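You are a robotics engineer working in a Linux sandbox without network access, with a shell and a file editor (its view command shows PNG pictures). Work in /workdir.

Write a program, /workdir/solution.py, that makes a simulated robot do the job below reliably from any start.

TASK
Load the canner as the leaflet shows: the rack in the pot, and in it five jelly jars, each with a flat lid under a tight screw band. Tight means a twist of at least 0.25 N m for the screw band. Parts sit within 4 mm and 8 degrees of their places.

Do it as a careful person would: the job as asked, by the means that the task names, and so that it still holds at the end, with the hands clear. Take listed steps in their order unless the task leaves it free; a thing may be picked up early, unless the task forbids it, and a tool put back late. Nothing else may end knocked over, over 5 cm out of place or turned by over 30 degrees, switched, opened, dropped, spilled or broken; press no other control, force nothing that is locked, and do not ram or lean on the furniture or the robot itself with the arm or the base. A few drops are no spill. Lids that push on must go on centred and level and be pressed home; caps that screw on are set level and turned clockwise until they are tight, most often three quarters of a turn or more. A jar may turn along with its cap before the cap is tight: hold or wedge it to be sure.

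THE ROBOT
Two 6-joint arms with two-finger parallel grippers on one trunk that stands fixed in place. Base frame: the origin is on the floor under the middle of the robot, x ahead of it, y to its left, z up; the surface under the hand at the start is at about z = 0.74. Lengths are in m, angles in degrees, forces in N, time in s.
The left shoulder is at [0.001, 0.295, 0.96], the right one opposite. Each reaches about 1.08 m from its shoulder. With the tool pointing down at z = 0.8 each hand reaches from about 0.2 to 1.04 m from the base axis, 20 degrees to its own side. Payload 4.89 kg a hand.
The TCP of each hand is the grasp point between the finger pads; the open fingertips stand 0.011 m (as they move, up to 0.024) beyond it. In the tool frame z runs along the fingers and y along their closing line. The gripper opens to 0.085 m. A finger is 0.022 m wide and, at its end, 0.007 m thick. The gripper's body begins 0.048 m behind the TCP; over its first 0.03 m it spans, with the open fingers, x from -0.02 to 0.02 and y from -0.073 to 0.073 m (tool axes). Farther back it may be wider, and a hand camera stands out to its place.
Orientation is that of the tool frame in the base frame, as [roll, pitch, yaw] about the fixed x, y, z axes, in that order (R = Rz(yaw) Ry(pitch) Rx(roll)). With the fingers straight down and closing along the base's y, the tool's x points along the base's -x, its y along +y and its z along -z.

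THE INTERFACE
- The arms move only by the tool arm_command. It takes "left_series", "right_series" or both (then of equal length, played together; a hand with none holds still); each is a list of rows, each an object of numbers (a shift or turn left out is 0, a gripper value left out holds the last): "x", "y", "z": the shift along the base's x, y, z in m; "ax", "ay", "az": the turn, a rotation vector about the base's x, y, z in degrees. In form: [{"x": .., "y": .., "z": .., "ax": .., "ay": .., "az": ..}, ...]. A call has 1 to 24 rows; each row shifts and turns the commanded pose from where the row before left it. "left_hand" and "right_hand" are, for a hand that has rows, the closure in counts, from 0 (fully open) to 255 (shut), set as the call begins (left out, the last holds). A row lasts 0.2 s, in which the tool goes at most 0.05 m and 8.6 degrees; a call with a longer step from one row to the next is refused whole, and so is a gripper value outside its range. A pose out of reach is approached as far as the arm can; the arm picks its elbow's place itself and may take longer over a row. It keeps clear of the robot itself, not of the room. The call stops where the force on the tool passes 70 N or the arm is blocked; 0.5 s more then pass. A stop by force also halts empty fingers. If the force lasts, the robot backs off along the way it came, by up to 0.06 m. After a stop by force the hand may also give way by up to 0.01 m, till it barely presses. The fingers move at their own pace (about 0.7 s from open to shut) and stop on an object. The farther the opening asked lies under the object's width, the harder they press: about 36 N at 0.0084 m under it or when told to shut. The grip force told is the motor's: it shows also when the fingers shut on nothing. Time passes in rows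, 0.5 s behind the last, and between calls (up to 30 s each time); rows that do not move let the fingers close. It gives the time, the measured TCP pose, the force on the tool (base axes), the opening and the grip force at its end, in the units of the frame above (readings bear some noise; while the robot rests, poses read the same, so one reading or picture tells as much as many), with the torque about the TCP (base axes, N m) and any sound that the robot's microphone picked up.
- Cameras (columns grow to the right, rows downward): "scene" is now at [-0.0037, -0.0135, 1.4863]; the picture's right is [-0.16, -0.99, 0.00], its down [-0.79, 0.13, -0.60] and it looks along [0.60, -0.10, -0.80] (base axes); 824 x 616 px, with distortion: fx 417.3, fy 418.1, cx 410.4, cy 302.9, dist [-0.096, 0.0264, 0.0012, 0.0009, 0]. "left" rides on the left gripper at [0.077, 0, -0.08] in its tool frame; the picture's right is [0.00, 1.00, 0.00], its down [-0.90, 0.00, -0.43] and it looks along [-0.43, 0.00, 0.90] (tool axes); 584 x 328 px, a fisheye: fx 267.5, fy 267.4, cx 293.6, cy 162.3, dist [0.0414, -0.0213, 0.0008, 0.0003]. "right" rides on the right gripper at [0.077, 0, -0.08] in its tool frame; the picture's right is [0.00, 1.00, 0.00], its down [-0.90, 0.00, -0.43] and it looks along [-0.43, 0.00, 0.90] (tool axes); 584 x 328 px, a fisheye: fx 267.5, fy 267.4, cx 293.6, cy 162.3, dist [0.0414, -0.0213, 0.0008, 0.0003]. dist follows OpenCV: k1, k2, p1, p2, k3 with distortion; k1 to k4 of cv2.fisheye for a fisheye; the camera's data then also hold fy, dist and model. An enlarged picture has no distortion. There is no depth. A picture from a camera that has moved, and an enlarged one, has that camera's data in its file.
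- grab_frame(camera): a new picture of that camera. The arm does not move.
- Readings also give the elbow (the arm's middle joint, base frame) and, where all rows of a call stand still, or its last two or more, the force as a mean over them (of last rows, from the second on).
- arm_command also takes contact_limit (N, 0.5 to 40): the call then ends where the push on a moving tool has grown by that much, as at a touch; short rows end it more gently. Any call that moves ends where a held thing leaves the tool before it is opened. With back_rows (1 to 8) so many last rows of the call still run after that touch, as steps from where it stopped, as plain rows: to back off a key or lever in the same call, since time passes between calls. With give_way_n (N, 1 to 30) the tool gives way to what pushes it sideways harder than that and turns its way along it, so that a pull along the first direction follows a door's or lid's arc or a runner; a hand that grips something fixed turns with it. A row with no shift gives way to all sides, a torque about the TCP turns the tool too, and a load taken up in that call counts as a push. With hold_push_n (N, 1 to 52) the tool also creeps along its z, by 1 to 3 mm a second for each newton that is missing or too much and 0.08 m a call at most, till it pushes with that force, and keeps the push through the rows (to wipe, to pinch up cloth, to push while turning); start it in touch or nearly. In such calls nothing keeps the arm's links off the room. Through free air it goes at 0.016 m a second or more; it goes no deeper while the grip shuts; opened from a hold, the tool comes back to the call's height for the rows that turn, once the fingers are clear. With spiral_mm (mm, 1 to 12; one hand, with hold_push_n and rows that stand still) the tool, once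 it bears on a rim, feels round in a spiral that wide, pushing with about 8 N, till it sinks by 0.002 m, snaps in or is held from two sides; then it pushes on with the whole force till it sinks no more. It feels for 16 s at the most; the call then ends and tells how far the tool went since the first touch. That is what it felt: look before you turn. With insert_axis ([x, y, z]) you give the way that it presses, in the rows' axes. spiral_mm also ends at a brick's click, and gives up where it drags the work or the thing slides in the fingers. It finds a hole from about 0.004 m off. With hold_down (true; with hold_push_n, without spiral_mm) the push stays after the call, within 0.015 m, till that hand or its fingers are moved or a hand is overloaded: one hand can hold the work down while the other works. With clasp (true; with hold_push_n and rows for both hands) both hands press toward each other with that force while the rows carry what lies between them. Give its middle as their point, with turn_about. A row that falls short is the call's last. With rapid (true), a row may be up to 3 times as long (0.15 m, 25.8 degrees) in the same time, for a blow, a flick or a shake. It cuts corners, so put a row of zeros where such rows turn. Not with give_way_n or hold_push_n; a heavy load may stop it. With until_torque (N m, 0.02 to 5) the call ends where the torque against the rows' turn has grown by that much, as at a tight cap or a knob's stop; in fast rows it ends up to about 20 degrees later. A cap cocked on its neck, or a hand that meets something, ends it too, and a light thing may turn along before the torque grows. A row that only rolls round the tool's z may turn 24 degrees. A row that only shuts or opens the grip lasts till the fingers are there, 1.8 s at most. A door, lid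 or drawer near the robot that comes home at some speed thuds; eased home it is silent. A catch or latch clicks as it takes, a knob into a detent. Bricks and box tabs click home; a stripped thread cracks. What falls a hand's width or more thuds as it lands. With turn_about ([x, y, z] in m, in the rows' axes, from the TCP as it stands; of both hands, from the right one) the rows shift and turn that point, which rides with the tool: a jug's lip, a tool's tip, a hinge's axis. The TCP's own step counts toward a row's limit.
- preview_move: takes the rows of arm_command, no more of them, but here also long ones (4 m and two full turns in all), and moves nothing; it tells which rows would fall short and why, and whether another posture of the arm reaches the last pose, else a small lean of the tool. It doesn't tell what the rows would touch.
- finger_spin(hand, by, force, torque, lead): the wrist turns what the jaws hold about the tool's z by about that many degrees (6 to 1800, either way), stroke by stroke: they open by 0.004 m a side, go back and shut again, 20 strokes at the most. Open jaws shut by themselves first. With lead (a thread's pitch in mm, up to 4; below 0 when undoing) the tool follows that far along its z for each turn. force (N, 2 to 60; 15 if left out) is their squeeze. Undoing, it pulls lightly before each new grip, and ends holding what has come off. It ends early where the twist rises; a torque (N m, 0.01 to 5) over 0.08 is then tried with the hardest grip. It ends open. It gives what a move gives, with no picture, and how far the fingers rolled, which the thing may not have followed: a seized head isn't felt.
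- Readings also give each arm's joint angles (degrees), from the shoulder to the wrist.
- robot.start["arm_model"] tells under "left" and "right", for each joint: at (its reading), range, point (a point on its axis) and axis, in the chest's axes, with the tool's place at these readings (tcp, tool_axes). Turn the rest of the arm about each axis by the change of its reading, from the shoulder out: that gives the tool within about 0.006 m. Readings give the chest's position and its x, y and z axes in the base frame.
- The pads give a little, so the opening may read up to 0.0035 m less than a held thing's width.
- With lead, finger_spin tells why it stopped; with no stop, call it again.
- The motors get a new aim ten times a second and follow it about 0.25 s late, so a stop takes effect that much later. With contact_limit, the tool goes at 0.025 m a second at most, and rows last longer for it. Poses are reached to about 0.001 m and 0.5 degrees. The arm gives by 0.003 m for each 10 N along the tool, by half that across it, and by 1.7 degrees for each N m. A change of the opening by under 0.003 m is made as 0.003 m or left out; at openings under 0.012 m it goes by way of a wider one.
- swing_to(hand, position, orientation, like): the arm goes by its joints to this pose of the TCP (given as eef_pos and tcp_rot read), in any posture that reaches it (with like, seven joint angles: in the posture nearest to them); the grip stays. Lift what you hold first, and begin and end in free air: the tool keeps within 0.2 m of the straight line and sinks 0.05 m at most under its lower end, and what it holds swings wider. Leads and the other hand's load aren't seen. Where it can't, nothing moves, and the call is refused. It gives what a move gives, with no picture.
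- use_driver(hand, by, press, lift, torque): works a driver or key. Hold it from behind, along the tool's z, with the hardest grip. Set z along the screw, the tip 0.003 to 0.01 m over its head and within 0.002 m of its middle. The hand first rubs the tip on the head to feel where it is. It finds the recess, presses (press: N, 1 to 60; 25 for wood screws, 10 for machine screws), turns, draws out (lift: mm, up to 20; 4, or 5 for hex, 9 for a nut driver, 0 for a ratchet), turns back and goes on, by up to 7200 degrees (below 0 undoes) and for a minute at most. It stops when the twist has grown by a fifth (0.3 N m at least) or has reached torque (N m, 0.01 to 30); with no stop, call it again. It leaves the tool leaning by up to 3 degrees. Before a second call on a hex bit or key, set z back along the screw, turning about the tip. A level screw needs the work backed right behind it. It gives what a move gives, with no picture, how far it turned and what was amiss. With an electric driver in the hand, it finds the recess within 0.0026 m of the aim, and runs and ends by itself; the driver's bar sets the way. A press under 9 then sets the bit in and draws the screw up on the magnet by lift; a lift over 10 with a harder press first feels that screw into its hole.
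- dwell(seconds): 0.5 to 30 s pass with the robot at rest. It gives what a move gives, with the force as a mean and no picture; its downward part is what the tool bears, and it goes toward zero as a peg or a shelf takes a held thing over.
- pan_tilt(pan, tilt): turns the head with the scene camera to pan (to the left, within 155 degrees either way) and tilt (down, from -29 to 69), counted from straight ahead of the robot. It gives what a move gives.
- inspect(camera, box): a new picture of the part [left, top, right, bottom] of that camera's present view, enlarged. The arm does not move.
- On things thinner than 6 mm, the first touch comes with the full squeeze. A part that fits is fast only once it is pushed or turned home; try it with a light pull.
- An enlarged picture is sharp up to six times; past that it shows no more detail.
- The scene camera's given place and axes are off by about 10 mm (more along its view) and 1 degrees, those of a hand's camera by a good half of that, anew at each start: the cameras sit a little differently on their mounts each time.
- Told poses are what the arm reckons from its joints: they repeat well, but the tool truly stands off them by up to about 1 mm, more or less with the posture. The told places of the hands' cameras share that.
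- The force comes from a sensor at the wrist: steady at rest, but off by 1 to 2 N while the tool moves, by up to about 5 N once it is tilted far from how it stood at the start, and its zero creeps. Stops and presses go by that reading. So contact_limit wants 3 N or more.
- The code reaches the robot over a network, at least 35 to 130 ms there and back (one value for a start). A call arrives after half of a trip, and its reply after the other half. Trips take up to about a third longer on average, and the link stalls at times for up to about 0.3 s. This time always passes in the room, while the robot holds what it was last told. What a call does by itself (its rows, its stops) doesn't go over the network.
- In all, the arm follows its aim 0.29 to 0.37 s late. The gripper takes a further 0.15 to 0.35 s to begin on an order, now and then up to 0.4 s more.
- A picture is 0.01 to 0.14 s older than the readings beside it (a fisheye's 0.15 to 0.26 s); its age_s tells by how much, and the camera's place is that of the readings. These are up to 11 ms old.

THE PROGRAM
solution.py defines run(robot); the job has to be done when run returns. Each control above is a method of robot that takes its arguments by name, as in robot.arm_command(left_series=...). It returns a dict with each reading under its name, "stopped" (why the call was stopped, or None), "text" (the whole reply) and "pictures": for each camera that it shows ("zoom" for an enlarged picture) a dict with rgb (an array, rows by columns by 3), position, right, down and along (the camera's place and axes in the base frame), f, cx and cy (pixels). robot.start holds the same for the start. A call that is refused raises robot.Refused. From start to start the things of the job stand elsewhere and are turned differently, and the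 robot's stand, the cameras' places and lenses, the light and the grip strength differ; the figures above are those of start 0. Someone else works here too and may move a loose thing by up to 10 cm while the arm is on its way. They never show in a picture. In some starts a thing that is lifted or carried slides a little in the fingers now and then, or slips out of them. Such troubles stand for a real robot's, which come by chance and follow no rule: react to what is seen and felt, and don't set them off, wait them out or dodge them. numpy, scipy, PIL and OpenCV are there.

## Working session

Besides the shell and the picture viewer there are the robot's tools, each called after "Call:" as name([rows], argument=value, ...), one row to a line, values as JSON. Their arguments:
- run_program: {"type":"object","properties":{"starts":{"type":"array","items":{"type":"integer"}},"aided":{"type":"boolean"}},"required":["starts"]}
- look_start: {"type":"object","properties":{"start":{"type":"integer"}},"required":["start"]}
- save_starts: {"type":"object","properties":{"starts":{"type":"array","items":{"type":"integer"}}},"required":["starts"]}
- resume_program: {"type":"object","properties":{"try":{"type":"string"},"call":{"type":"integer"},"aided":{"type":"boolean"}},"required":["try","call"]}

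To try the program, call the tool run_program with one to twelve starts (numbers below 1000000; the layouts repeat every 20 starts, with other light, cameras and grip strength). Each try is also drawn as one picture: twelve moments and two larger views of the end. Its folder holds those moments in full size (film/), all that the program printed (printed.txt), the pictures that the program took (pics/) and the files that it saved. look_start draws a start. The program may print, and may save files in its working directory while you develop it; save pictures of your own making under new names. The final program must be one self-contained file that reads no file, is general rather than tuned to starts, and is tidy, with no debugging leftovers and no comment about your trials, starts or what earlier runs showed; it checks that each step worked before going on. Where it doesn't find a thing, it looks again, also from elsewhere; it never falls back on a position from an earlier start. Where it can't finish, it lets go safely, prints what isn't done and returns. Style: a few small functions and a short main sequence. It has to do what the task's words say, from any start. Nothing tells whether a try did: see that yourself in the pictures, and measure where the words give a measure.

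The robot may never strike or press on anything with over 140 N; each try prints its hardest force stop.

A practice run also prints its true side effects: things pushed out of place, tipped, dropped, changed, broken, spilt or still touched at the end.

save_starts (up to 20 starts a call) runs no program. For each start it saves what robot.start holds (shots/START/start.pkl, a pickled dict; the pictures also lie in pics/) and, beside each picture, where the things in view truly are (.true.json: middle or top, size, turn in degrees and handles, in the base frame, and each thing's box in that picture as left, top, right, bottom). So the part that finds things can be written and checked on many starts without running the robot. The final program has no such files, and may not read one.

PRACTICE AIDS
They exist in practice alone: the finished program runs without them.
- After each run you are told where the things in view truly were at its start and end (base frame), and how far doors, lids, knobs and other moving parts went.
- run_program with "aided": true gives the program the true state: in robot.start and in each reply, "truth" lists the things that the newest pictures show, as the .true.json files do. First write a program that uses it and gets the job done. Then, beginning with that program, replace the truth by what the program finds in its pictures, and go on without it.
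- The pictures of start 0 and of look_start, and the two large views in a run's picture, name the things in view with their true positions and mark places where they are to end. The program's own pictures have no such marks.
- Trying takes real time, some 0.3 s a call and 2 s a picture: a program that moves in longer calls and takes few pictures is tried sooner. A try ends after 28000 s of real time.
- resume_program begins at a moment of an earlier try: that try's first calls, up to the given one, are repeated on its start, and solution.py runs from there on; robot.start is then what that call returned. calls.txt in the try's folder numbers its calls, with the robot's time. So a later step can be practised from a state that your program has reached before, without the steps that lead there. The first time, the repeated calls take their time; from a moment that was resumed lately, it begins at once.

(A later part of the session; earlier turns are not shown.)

View /tmp/m.png

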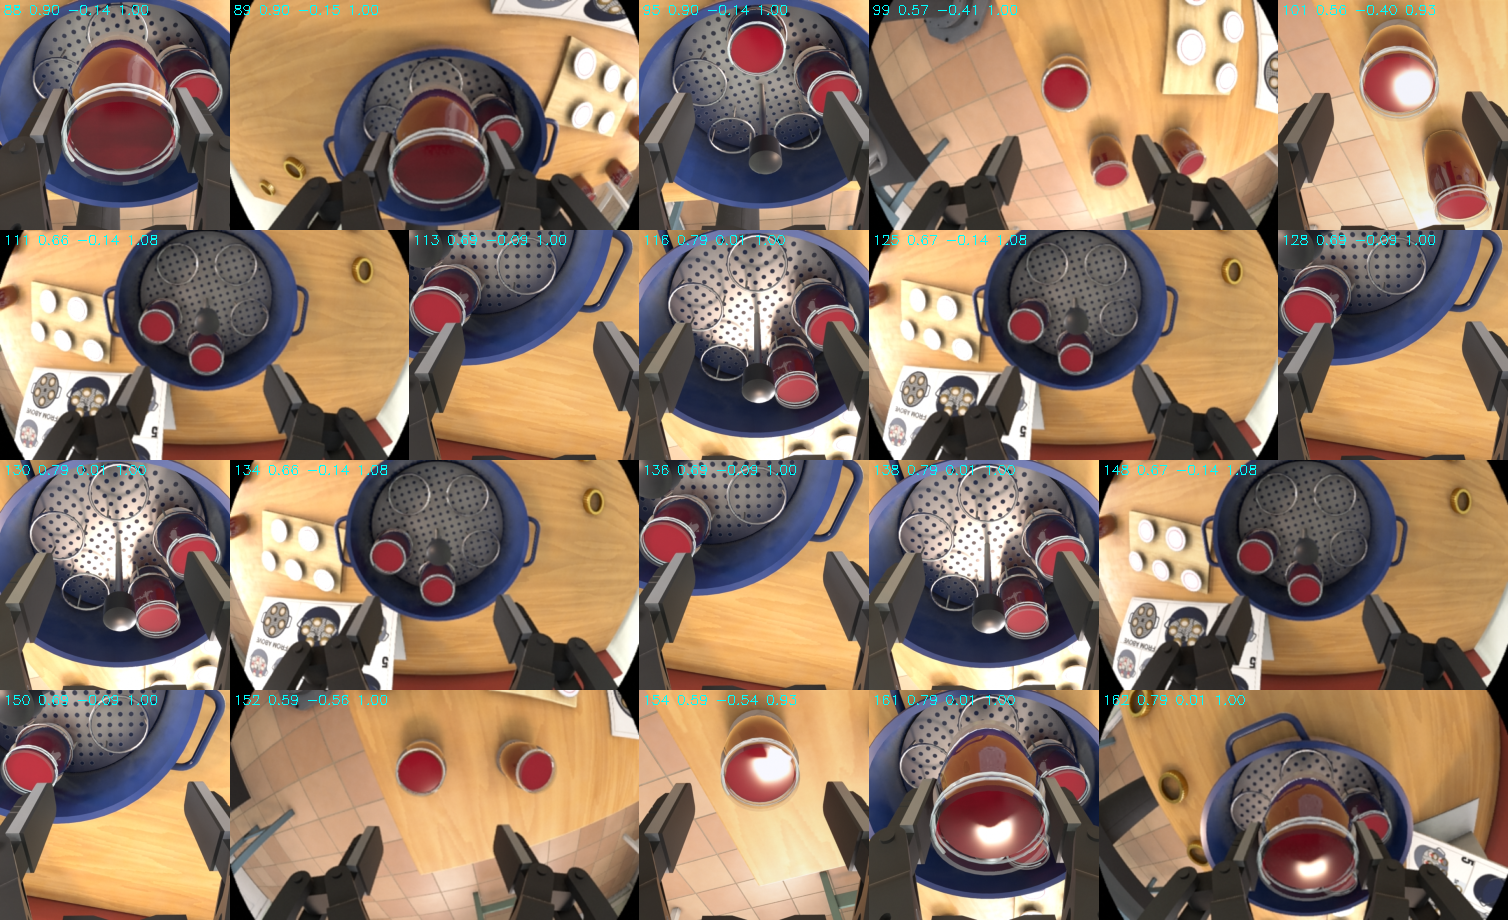

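```bash
cd /workdir/dev; cat src/a_head.py src/b_vision.py
```

```text
"""Load the canner: rack into the pot, five jars into its rings, a lid and a tight band on each."""
import math
from collections import namedtuple
from contextlib import contextmanager, suppress
from functools import partial

import cv2
import numpy as np
from scipy import ndimage
from scipy.optimize import differential_evolution, least_squares
from scipy.spatial.transform import Rotation

UP = np.array([0.0, 0.0, 1.0])
STILL = np.zeros(6)
TRAVEL_Z, HIGH_Z, LOOK_Z, UPRIGHT_REACH, WIDE_OPEN = 0.925, 0.995, 1.0, 0.9, 0.0852
POT_RADIUS, PLATE_IN_POT, KNOB_TOP = 0.127, 0.754, 0.884
DOT_PITCH, SEAT_CIRCLE, RING_HEIGHT = 0.013, 0.078, 0.027

# A band is run down by the fingertips on its top, and tightened where both hands meet.
SCREW_OPENING, SEATED_TCP, THREAD_PITCH, STROKE, RUNNING_PUSH = 0.041, 0.8583, 0.004, 320, 17
MEETING, HOLDER_TILT, TIGHT, DEGREES_PER_NM = np.array([0.6, 0.0, 1.04]), 75, 0.34, 5.5
# The wrist rolls this far either way, which has to do for turning a fallen thing over.
HALF_TURN = 172

# A round thing as the cameras see it, by a circle at height z where it waits. That circle stands out by
# each of the tints (weights on log colours) between two radii, on all but `hidden` of 24 sides.
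# Seen from near, its edges show with at least the support `plain`.
Kind = namedtuple('Kind', 'name z tints inside outside hidden plain edges')
# An edge: the tint by which its inner side stands out (None for any), its height above the circle,
# how far it climbs in a turn if it is a thread, and how far from it the two sides are compared.
Edge = namedtuple('Edge', 'radius tint rise pitch gap', defaults=(None, 0, 0, 0.0005))
RED, BLUE, PALE, GOLD = np.array([[1, -1, 0], [-1, 0, 1], [0, 0.5, 0.5], [-12, 18, -6]])
POT = Kind('pot', 0.841, [2.2 * BLUE], 0.11, 0.145, 8, 0.18, [Edge(POT_RADIUS, BLUE)])
RACK = Kind('rack', 0.750, [4 * BLUE], 0.105, 0.135, 8, None, [])
JAR = Kind('jar', 0.807, [2.8 * RED], 0.016, 0.030, 2, 0.33,
           [Edge(*side, rise, THREAD_PITCH) for side in ((0.0247, -PALE), (0.0263, PALE)) for rise in (0, THREAD_PITCH)])
LID = Kind('lid', 0.764, [4 * BLUE, (0, 0, 3)], 0.014, 0.033, 2, 0.43, [Edge(0.0182, -2 * RED), Edge(0.0192, 2 * RED)])
BAND = Kind('band', 0.756, [GOLD], 0.025, 0.040, 2, 0.7, [Edge(0.0215), Edge(0.027), Edge(0.035, GOLD, gap=0.011)])
CAPPED = BAND._replace(name='capped jar')
RING_EDGES = [Edge(0.0305, rise=RING_HEIGHT), Edge(0.0335, rise=RING_HEIGHT)]
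BAND_ROUND_LID = [Edge(0.0205, BLUE, rise=0.005, gap=0.004)]

# A thing that has fallen: the tint that it has on both faces, its thickness, the edges of its top and
# of its underside, and the ratio of their supports below which it lies upside down.
Fallen = namedtuple('Fallen', 'tint thickness top underside ratio')
LID_RIM, SKIRT = [Edge(0.026, 2 * BLUE, gap=gap) for gap in (0.001, 0.004)], [Edge(0.035, GOLD, -0.008, gap=0.011)]
FALLEN = {'lid': Fallen(10 * BLUE, 0.002, LID_RIM + LID.edges, LID_RIM, 0.68),
          'band': Fallen(GOLD, 0.016, SKIRT + BAND.edges[:2],
                         SKIRT + [Edge(0.027), Edge(0.029), Edge(0.0215, -GOLD, rise=-0.015)], 1.0)}

# How a thing is held: the jaws' opening round it and on it; how far its held point lies beyond the TCP
# and above its circle; its top above that circle. In place: its circle's height, how deep it goes in,
# the push that it takes, and how far off its middle may be. Last, the TCP's height as it is carried.
Grip = namedtuple('Grip', 'opening squeeze depth rise top seated entry push slack travel')
GRIPS = {'rack': Grip(0.060, 0.015, 0.006, 0.121, 0.130, PLATE_IN_POT, 0.087, 4, 0.002, HIGH_Z),
         'jar': Grip(0.072, 0.048, 0.008, -0.010, 0.011, 0.821, 0.029, 4, 0.0025, TRAVEL_Z),
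         'lid': Grip(0.062, 0.048, 0.017, -0.001, 0.0, 0.834, 0.004, 4, 0.0015, TRAVEL_Z),
         'band': Grip(0.070, 0.050, 0.014, -0.0045, 0.0, 0.8415, 0.009, 14, math.inf, TRAVEL_Z),
         'capped jar': Grip(0.068, 0.046, 0.011, -0.0045, 0.0, 0.836, 0.029, 4, 0.003, HIGH_Z)}


class Trouble(Exception):
    """A step did not work."""


# ---------------------------------------------------------------- seeing

class View:
    """A picture with its camera's geometry; mount corrects the camera's told pose."""

    def __init__(self, picture, mount=np.zeros(6)):
        told = Rotation.from_matrix(np.column_stack([picture[k] for k in ('right', 'down', 'along')]))
        self.picture, self.logs = picture, np.log(picture['rgb'].astype(np.float32) + 10)
        self.origin = np.array(picture['position']) + told.apply(mount[:3])
        self.axes = (told * Rotation.from_rotvec(mount[3:])).as_matrix()
        self.focal = np.array([picture['f'], picture.get('fy', picture['f'])])
        self.middle = np.array([picture['cx'], picture['cy']])

    def project(self, points):
        local = (points - self.origin) @ self.axes
        x, y = np.moveaxis(local[..., :2] / np.maximum(local[..., 2:], 1e-3), -1, 0)
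        r2, k = x * x + y * y + 1e-12, self.picture.get('dist')
        if self.picture.get('model') == 'fisheye':
            angle = np.arctan(np.sqrt(r2))
            gain = angle * np.polyval([*k[3::-1], 1], angle ** 2) / np.sqrt(r2)
            x, y = x * gain, y * gain
        elif self.picture.get('model'):
            gain = np.polyval([k[4], k[1], k[0], 1], np.minimum(r2, 2.5))
            x, y = (x * gain + 2 * k[2] * x * y + k[3] * (r2 + 2 * x * x),
                    y * gain + 2 * k[3] * x * y + k[2] * (r2 + 2 * y * y))
        return np.stack([x, y], -1) * self.focal + self.middle

    def colours(self, points):
        """Log colours at a 2-D array of points, NaN outside the picture."""
        return cv2.remap(self.logs, self.project(points).astype(np.float32), None, cv2.INTER_LINEAR,
                         borderValue=[math.nan] * 3)

    def from_above(self, middle, half, step):
        """The level plane through middle as a map: its points and their log colours."""
        ticks = np.arange(-half, half + step / 2, step)
        points = np.stack(np.broadcast_arrays(middle[0] + ticks[:, None], middle[1] + ticks, middle[2]), -1)
        return points, self.colours(points)


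def heading(degrees):
    angle = np.radians(degrees)
    return np.stack([np.cos(angle), np.sin(angle), 0 * angle], -1)


def bearing(way):
    return math.degrees(math.atan2(way[1], way[0]))


def apart(a, b):
    return math.hypot(a[0] - b[0], a[1] - b[1])


def at_height(point, z):
    return np.array([point[0], point[1], z])


def spot(view, kind, middle, half):
    """Rough places of things of a kind, best first: circles whose colour stands out on most sides."""
    step = kind.outside / 16
    points, colours = view.from_above(middle, half + kind.outside, step)
    shades = cv2.GaussianBlur(colours, (5, 5), 1) @ np.float32(kind.tints).T
    shades = np.pad(shades, ((16, 16), (16, 16), (0, 0)), constant_values=math.nan)

    def shifted(offset):
        i, j = 16 + np.rint(offset[:2] / step).astype(int)
        return shades[i:i + len(points), j:j + len(points)]

    contrast = np.nan_to_num([(shifted(way * kind.inside) - shifted(way * kind.outside)).min(-1)
                              for way in heading(np.arange(0, 360, 15))], nan=-1)
    score = np.sort(contrast, 0)[kind.hidden:kind.hidden + 8].mean(0)
    peaks = (score == ndimage.maximum_filter(score, 25)) & (score > LIMIT)
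    peaks &= np.linalg.norm(points[..., :2] - middle[:2], axis=-1) < half
    SC[:]=np.sort(score[peaks])[::-1]
    return list(points[peaks][np.argsort(-score[peaks])])
SC=[];LIMIT=1


def edge_support(view, edges, centres, gap, phase=0, axes=np.eye(3)):
    """How well the edges show round each of the centres, from 0 to 1; a thread begins at the phase."""
    turns = np.arange(60) / 60
    ways, support = heading(phase + 360 * turns), 0
    for edge in edges:
        line = edge.radius * ways + np.outer(edge.rise + edge.pitch * turns, UP)
        inner, outer = (view.colours(centres[:, None] + (line + side * max(gap, edge.gap) * ways) @ axes) for side in (-1, 1))
        step = np.linalg.norm(inner - outer, axis=-1) if edge.tint is None else (inner - outer) @ edge.tint
        support += np.tanh(np.nan_to_num(step).clip(0) / 0.4).mean(1)
    return support / len(edges)


def fit_circle(view, kind, guess, window=0.009, free_height=False):
    """The exact centre of a round thing near guess, from ever finer grids round the best few matches."""
    sight = (guess - view.origin) / (guess - view.origin)[2]

    def best_fit(phase):
        best, spacing, ticks = guess[None], window / 8, range(-8, 9)
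        while spacing > 0.00008:
            steps = [(i, j, 0) + k * sight for i in ticks for j in ticks for k in (ticks[::2] if free_height else [0])]
            centres = np.unique((best[:, None] + np.array(steps) * spacing).reshape(-1, 3).round(6), axis=0)
            support = edge_support(view, kind.edges, centres, spacing, phase)
            best, spacing, ticks = centres[np.argsort(-support)[:8]], spacing / 2, range(-2, 3)
        return support.max(), best[0]

    support, centre = max(map(best_fit, range(0, 360, 45) if kind.edges[0].pitch else [0]), key=lambda fit: fit[0])
    SUP[:]=[support]
    if support < kind.plain:
        raise Trouble(f'the {kind.name} does not show where it should be')
    return centre
SUP=[]


def fit_leaning(views, edges, guess):
    """The support, the centre and the axis of a round thing that may lean, from pictures taken from several sides."""
    def axes(poses):
        return Rotation.from_euler('xy', poses[3:].T, degrees=True).inv().as_matrix()

    def misfits(poses):
        return -np.mean([edge_support(view, edges, guess + poses[:3].T, 0, axes=axes(poses)) for view in views], 0)

    bounds = [(-0.015, 0.015), (-0.015, 0.015), (0.74 - guess[2], 0.775 - guess[2]), (-32, 32), (-32, 32)]
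    fit = differential_evolution(misfits, bounds, maxiter=80, popsize=40, tol=0.003, polish=False, seed=0,
                                 vectorized=True, updating='deferred')
    return -fit.fun, guess + fit.x[:3], axes(fit.x)[2]


def rack_dots(view, middle):
    """The dark dots on the rack's plate, whose middle is about there."""
    points, colours = view.from_above(middle, 0.125, 0.0005)
    grey = colours[..., :2].mean(-1)
    dark = np.nan_to_num(cv2.GaussianBlur(grey, (0, 0), 7) - cv2.GaussianBlur(grey, (0, 0), 2.5))
    inside = np.linalg.norm(points - middle, axis=-1) < 0.11
    i, j = np.nonzero((dark == ndimage.maximum_filter(dark, 13)) & (dark > 0.15) & inside)
    shifts = [(after - before) / (4 * dark[i, j] - 2 * after - 2 * before + 1e-9) for before, after in
              ((dark[i - 1, j], dark[i + 1, j]), (dark[i, j - 1], dark[i, j + 1]))]
    return points[i, j] + 0.0005 * np.column_stack([*shifts, 0 * i])


def seats(centre, yaw):
    return centre + SEAT_CIRCLE * heading(yaw + 72 * np.arange(5))


def dot_grid(dots, middle):
    """The dots that lie on one square grid, and their cells in it as complex numbers."""
    grids = np.array([heading(np.array([angle, angle + 90])).T / (DOT_PITCH * scale)
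                      for angle in np.arange(0, 90, 0.5) for scale in np.arange(0.95, 1.055, 0.01)])
    waves = np.exp(2j * math.pi * (dots - middle) @ grids).sum(1)
    best = np.abs(waves).sum(1).argmax()
    cells = (dots - middle) @ grids[best] - np.angle(waves[best]) / (2 * math.pi)
    fits = np.abs(cells - cells.round()).max(1) < 0.2
    return dots[fits], cells[fits].round() @ [1, 1j]


Rack = namedtuple('Rack', 'centre yaw dots pixels')


def fit_rack(view, middle, yaw=None):
    """The rack's centre and a ring's bearing, with its dots in its own axes and in the picture.

    The grid leaves open which dot is the middle: the rings tell, or else the known middle and yaw."""
    candidates = rack_dots(view, middle)
    dots, cells = dot_grid(candidates, middle)
    if len(dots) < 15 + 0.25 * len(candidates):
        raise Trouble('the rack does not show clearly')
    pitch, origin = np.polyfit(cells, dots @ [1, 1j, 0], 1)
    racks = []
    for cell in (i + 1j * j for i in (-1, 0, 1) for j in (-1, 0, 1)):
        for turn in (1, 1j, -1, -1j):
            centre, own = origin + pitch * cell, (cells - cell) / turn * DOT_PITCH
            racks.append(Rack(np.array([centre.real, centre.imag, middle[2]]), np.angle(pitch * turn, deg=True),
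                              np.column_stack([own.real, own.imag, 0 * own.real]), view.project(dots)))
    if yaw is None:
        return max(racks, key=lambda r: edge_support(view, RING_EDGES, seats(r.centre, r.yaw), 0.001).sum())
    return min(racks, key=lambda r: np.linalg.norm(seats(r.centre, r.yaw) - seats(middle, yaw)))


def handle_bearing(view, pot):
    """The line through the pot's two handles: blue bars that stand off its wall."""
    angles = np.arange(0, 360.0)
    bars = pot - 0.015 * UP + np.linspace(-0.028, 0.028, 15)[:, None, None] * heading(angles + 90)
    inner, bar, outer = (view.colours(bars + r * heading(angles)) @ BLUE for r in (0.140, 0.149, 0.158))
    score = np.nan_to_num((bar - np.maximum(inner, outer)).clip(0).mean(0))
    return angles[ndimage.gaussian_filter1d(score[:180] + score[180:], 3, mode='wrap').argmax()]


def fit_mount(sightings):
    """The camera's mount that explains the rack's dots in several (picture, rack) pairs, and the misfit.

    Each picture may be off by a little more, as the arm stands a little off its told pose."""
    first = sightings[0][1]

    def misfits(x):
        centre, turn, slack = np.append(x[6:8], first.centre[2]), Rotation.from_rotvec(x[8] * UP), x[9:].reshape(-1, 6)
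        errors = [View(picture, x[:6] + off).project(centre + turn.apply(rack.dots)) - rack.pixels
                  for (picture, rack), off in zip(sightings, slack)]
        return np.concatenate([*errors, np.vstack([slack, x[:6] / 8]) * np.repeat([200, 50], 3)], axis=None)

    guess = [*np.zeros(6), *first.centre[:2], math.radians(first.yaw), *np.zeros(6 * len(sightings))]
    x = least_squares(misfits, guess, loss='soft_l1', f_scale=0.5, x_scale=0.01, max_nfev=30).x
    FIT[:]=x
    return x[:6], np.abs(x[9:].reshape(-1, 6)[:, :3]).max()
FIT=[]
```

```bash
cd /workdir/dev; cat src/c_arm.py
```

```text
# ---------------------------------------------------------------- moving

def tool_axes(yaw, tilt):
    """Fingers down; at yaw 0 the camera is on the robot's side, and tilt leans the tips toward the yaw."""
    return Rotation.from_euler('ZY', [yaw, 180 - tilt], degrees=True)


class Arm:
    """One arm with its camera. Each move is reckoned from the measured pose."""

    def __init__(self, robot, side):
        self.robot, self.side, self.reply = robot, side, robot.start
        self.sign = 1 if side == 'left' else -1
        self.shoulder = np.array([0.06, 0.42 * self.sign, 0.96])
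        self.mount, self.commanded = np.zeros(6), self.axes
        height, width, _ = robot.start['pictures'][side]['rgb'].shape
        self.zoom_box = [width // 2 - 120, height - 240, width // 2 + 120, height]

    def reading(self, name):
        return np.array(self.reply[f'{self.side}_{name}'])

    @property
    def tcp(self):
        return self.reading('eef_pos')

    @property
    def axes(self):
        return Rotation.from_euler('xyz', self.reading('tcp_rot'), degrees=True)

    def azimuth(self, point):
        """The direction of the arm's plane with the hand there; the wrist turns half a turn either way of it."""
        return bearing(point - self.shoulder) + self.sign * math.degrees(math.asin(0.134 / apart(point, self.shoulder)))

    def stance(self):
        """The tool's yaw, counted as the wrist is wound, and its tilt."""
        _, jaws, fingers = self.axes.as_matrix().T
        plane = self.azimuth(self.tcp)
        yaw = plane + (bearing(jaws) - 90 - plane + 180) % 360 - 180
        return yaw, math.degrees(math.atan2(fingers @ heading(yaw), -fingers[2]))

    def reaches(self, tcp, axes):
        fingers = axes.apply(UP)
        wrist = tcp - 0.242 * fingers
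        across = heading(self.azimuth(wrist) + 90)
        link = np.cross(fingers, across)
        return np.linalg.norm(wrist - 0.1 * link / np.linalg.norm(link) + 0.134 * self.sign * across - self.shoulder) < 0.803

    def send(self, rows, opening=None, **options):
        """Play rows of (shift, turn); True if the call ran to its end."""
        if opening is not None:
            options[f'{self.side}_hand'] = round((WIDE_OPEN - opening) / 0.000333)
        series = [dict(zip(('x', 'y', 'z', 'ax', 'ay', 'az'), map(float, row))) for row in rows]
        try:
            self.reply = self.robot.arm_command(**{f'{self.side}_series': series}, **options)
        except self.robot.Refused as refusal:
            raise Trouble(f'a move was refused ({refusal})') from None
        for row in rows:
            self.commanded = Rotation.from_rotvec(row[3:], degrees=True) * self.commanded
        if self.reply['stopped']:
            self.commanded = self.axes
        return not self.reply['stopped']

    def rows_to(self, points, stance, pace):
        """Rows along straight lines through the points, turning evenly to the stance on the way."""
        path, start = np.array([self.tcp, *points]), np.array(self.stance())
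        lengths = np.cumsum([0, *np.linalg.norm(np.diff(path, axis=0), axis=1) + 1e-9])
        count = math.ceil(max(lengths[-1] / pace, np.linalg.norm(stance - start) / 8))
        rows, place, axes = [], self.tcp, self.axes
        for share in np.arange(1, count + 1) / count:
            new_place = np.array([np.interp(share * lengths[-1], lengths, column) for column in path.T])
            new_axes = tool_axes(*(start + share * (stance - start)))
            turn = (new_axes * axes.inv()).as_rotvec(degrees=True)
            rows.append(np.append(new_place - place, turn * min(1, 8.5 / (np.linalg.norm(turn) + 1e-9))))
            place, axes = new_place, new_axes
        return rows

    def move(self, *points, stance=None, pace=0.045, **options):
        """Go through the points and come to rest; False if the move was stopped."""
        rows = self.rows_to(points, stance or self.stance(), pace) + [STILL]
        return all(self.send(rows[i:i + 24], **options) for i in range(0, len(rows), 24))

    def go(self, *points, **options):
        """A move through free air, which has to arrive."""
        for _ in range(4):
            self.move(*points, **options)
            if np.linalg.norm(self.tcp - points[-1]) < 0.005:
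                return
            if np.linalg.norm(self.reading('force')) > 30:
                break
            points = points[-1:]
        raise Trouble(f'the {self.side} hand is held up on its way')

    def rise(self, z=TRAVEL_Z):
        if self.tcp[2] < z - 0.008:
            self.go(self.within_reach(at_height(self.tcp, z), self.stance()))

    def touch(self, point, limit=4, pace=0.005):
        """Go slowly down to the point, or till the hand meets something; the height left."""
        self.move(at_height(point, self.tcp[2] - 0.001), point, pace=pace, contact_limit=limit)
        return self.tcp[2] - point[2]

    def roll(self, degrees, step, lead=0.0):
        """Turn the tool round its own axis, sinking by the lead for each turn; False if it was stopped."""
        count = int(abs(degrees) / step) + 1
        row = np.append(lead / 360 * UP, self.commanded.apply(-UP)) * degrees / count
        return self.send([row] * count)

    def wind(self, angle):
        """Roll the tool till the wrist is wound by that angle from the middle of its range."""
        self.roll(angle - self.sign * self.reading('joint angles')[-1], 22)

    def slide(self, shift):
        """Shift the tool slowly, however it is turned."""
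        self.send([np.append(shift / 4, np.zeros(3))] * 4 + [STILL])

    def jaws(self, opening):
        self.send([STILL], opening)

    def park(self):
        home = np.array([0.45, 0.42 * self.sign, 1.1])
        if np.linalg.norm(self.tcp - home) > 0.01:
            self.rise()
            self.go(home, stance=(0, 0))

    def within_reach(self, point, stance):
        while not self.reaches(point, tool_axes(*stance)):
            point = point - 0.003 * heading(bearing(point - self.shoulder))
        return point

    def look(self, zoom=False):
        if zoom:
            return View(self.robot.inspect(camera=self.side, box=self.zoom_box)['pictures']['zoom'], self.mount)
        return View(self.robot.grab_frame(camera=self.side)['pictures'][self.side], self.mount)

    def look_from(self, point, z, turn=0, zoom=False):
        """A picture from above the point, or from as near to it as the arm reaches."""
        stance = self.azimuth(point) + turn, 0
        self.rise()
        self.go(self.within_reach(at_height(point, z), stance), stance=stance)
        return self.look(zoom)


def park(arms):
    for arm in arms:
        arm.park()


def share_out(arms, goal, source=None):
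    """The arm with the shorter reach to a goal and above all to the source, and the other, which makes room."""
    def reach(arm):
        return max(apart(goal, arm.shoulder), 0 if source is None else apart(source, arm.shoulder) + 0.12)

    chosen, other = sorted(arms, key=reach)
    other.park()
    return chosen, other


# ---------------------------------------------------------------- planning

def fingertips(opening):
    """How far the fingertips stand beyond the TCP."""
    return np.interp(opening, [0.02, 0.045, 0.058, 0.085], [0.024, 0.021, 0.019, 0.011])


def hand_outline(opening):
    """Outer points of the fingers, the camera, the box opposite to it and the wrist, in tool axes."""
    fingers = [(i * half, j * (opening / 2 + out), fingertips(opening) - back) for i in (-1, 0, 1) for j in (-1, 1)
               for half, out, back in ((0.011, 0.008, 0), (0.011, 0.011, 0.02), (0.014, 0.02, 0.038), (0.02, 0.032, 0.06))]
    camera = [(x, y, -0.073) for x in (0.06, 0.078, 0.095) for y in (-0.02, 0, 0.02)]
    box = [(-0.056, y, -0.085) for y in (-0.03, -0.015, 0, 0.015, 0.03)]
    return np.vstack([fingers, camera, box, 0.06 * heading(np.arange(0, 360, 45)) - 0.22 * UP])


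def clearance(points, obstacles):
    """The least room between points and upright tubes (x, y, inner radius, outer radius, top)."""
    x, y, inner, outer, top = np.array(obstacles).T
    distance = np.hypot(points[:, :1] - x, points[:, 1:2] - y)
    return np.max([distance - outer, inner - distance, points[:, 2:] - top], axis=0).min()


def tcp_for(centre, grip, stance):
    """Where the TCP is when it holds a thing whose circle is at centre."""
    return centre + grip.rise * UP - tool_axes(*stance).apply(grip.depth * UP)


def best_yaw(arm, centre, grip, obstacles, tilt, like, axis):
    """(room, yaw) for the roomiest yaw in reach that is square to the thing's axis, among equals the nearest to like."""
    options = [(-1, -1, like)]
    for yaw in arm.azimuth(centre) + np.arange(-165, 166, 5):
        axes, tcp = tool_axes(yaw, tilt), tcp_for(centre, grip, (yaw, tilt))
        if arm.reaches(at_height(tcp, grip.travel), axes):
            room, skew = clearance(tcp + axes.apply(hand_outline(grip.opening)), obstacles), axis @ heading(yaw + 90)
            options.append((min(room, 0.012) - 0.05 * abs(skew) - 1e-5 * abs(yaw - like), room, yaw))
    return max(options)[1:]


def plan_carry(arm, grip, source, near_source, target, near_target, axis=UP):
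    """Stances to take a thing and to set it down, with the least tilt that leaves room at both ends."""
    plans = []
    for tilt in (0, 4, -4, 8, -8, 11, -11, 14, -14, 17, -17, 20):
        room_there, yaw_there = best_yaw(arm, target, grip, near_target, tilt, arm.stance()[0], axis)
        room_here, yaw_here = best_yaw(arm, source, grip, near_source, tilt, yaw_there, axis)
        plans.append((min(room_here, room_there), (yaw_here, tilt), (yaw_there, tilt)))
        if plans[-1][0] > 0.006:
            break
    room, taking, setting = max(plans)
    if room < -0.004:
        raise Trouble('there is no room for the hand')
    return taking, setting
```

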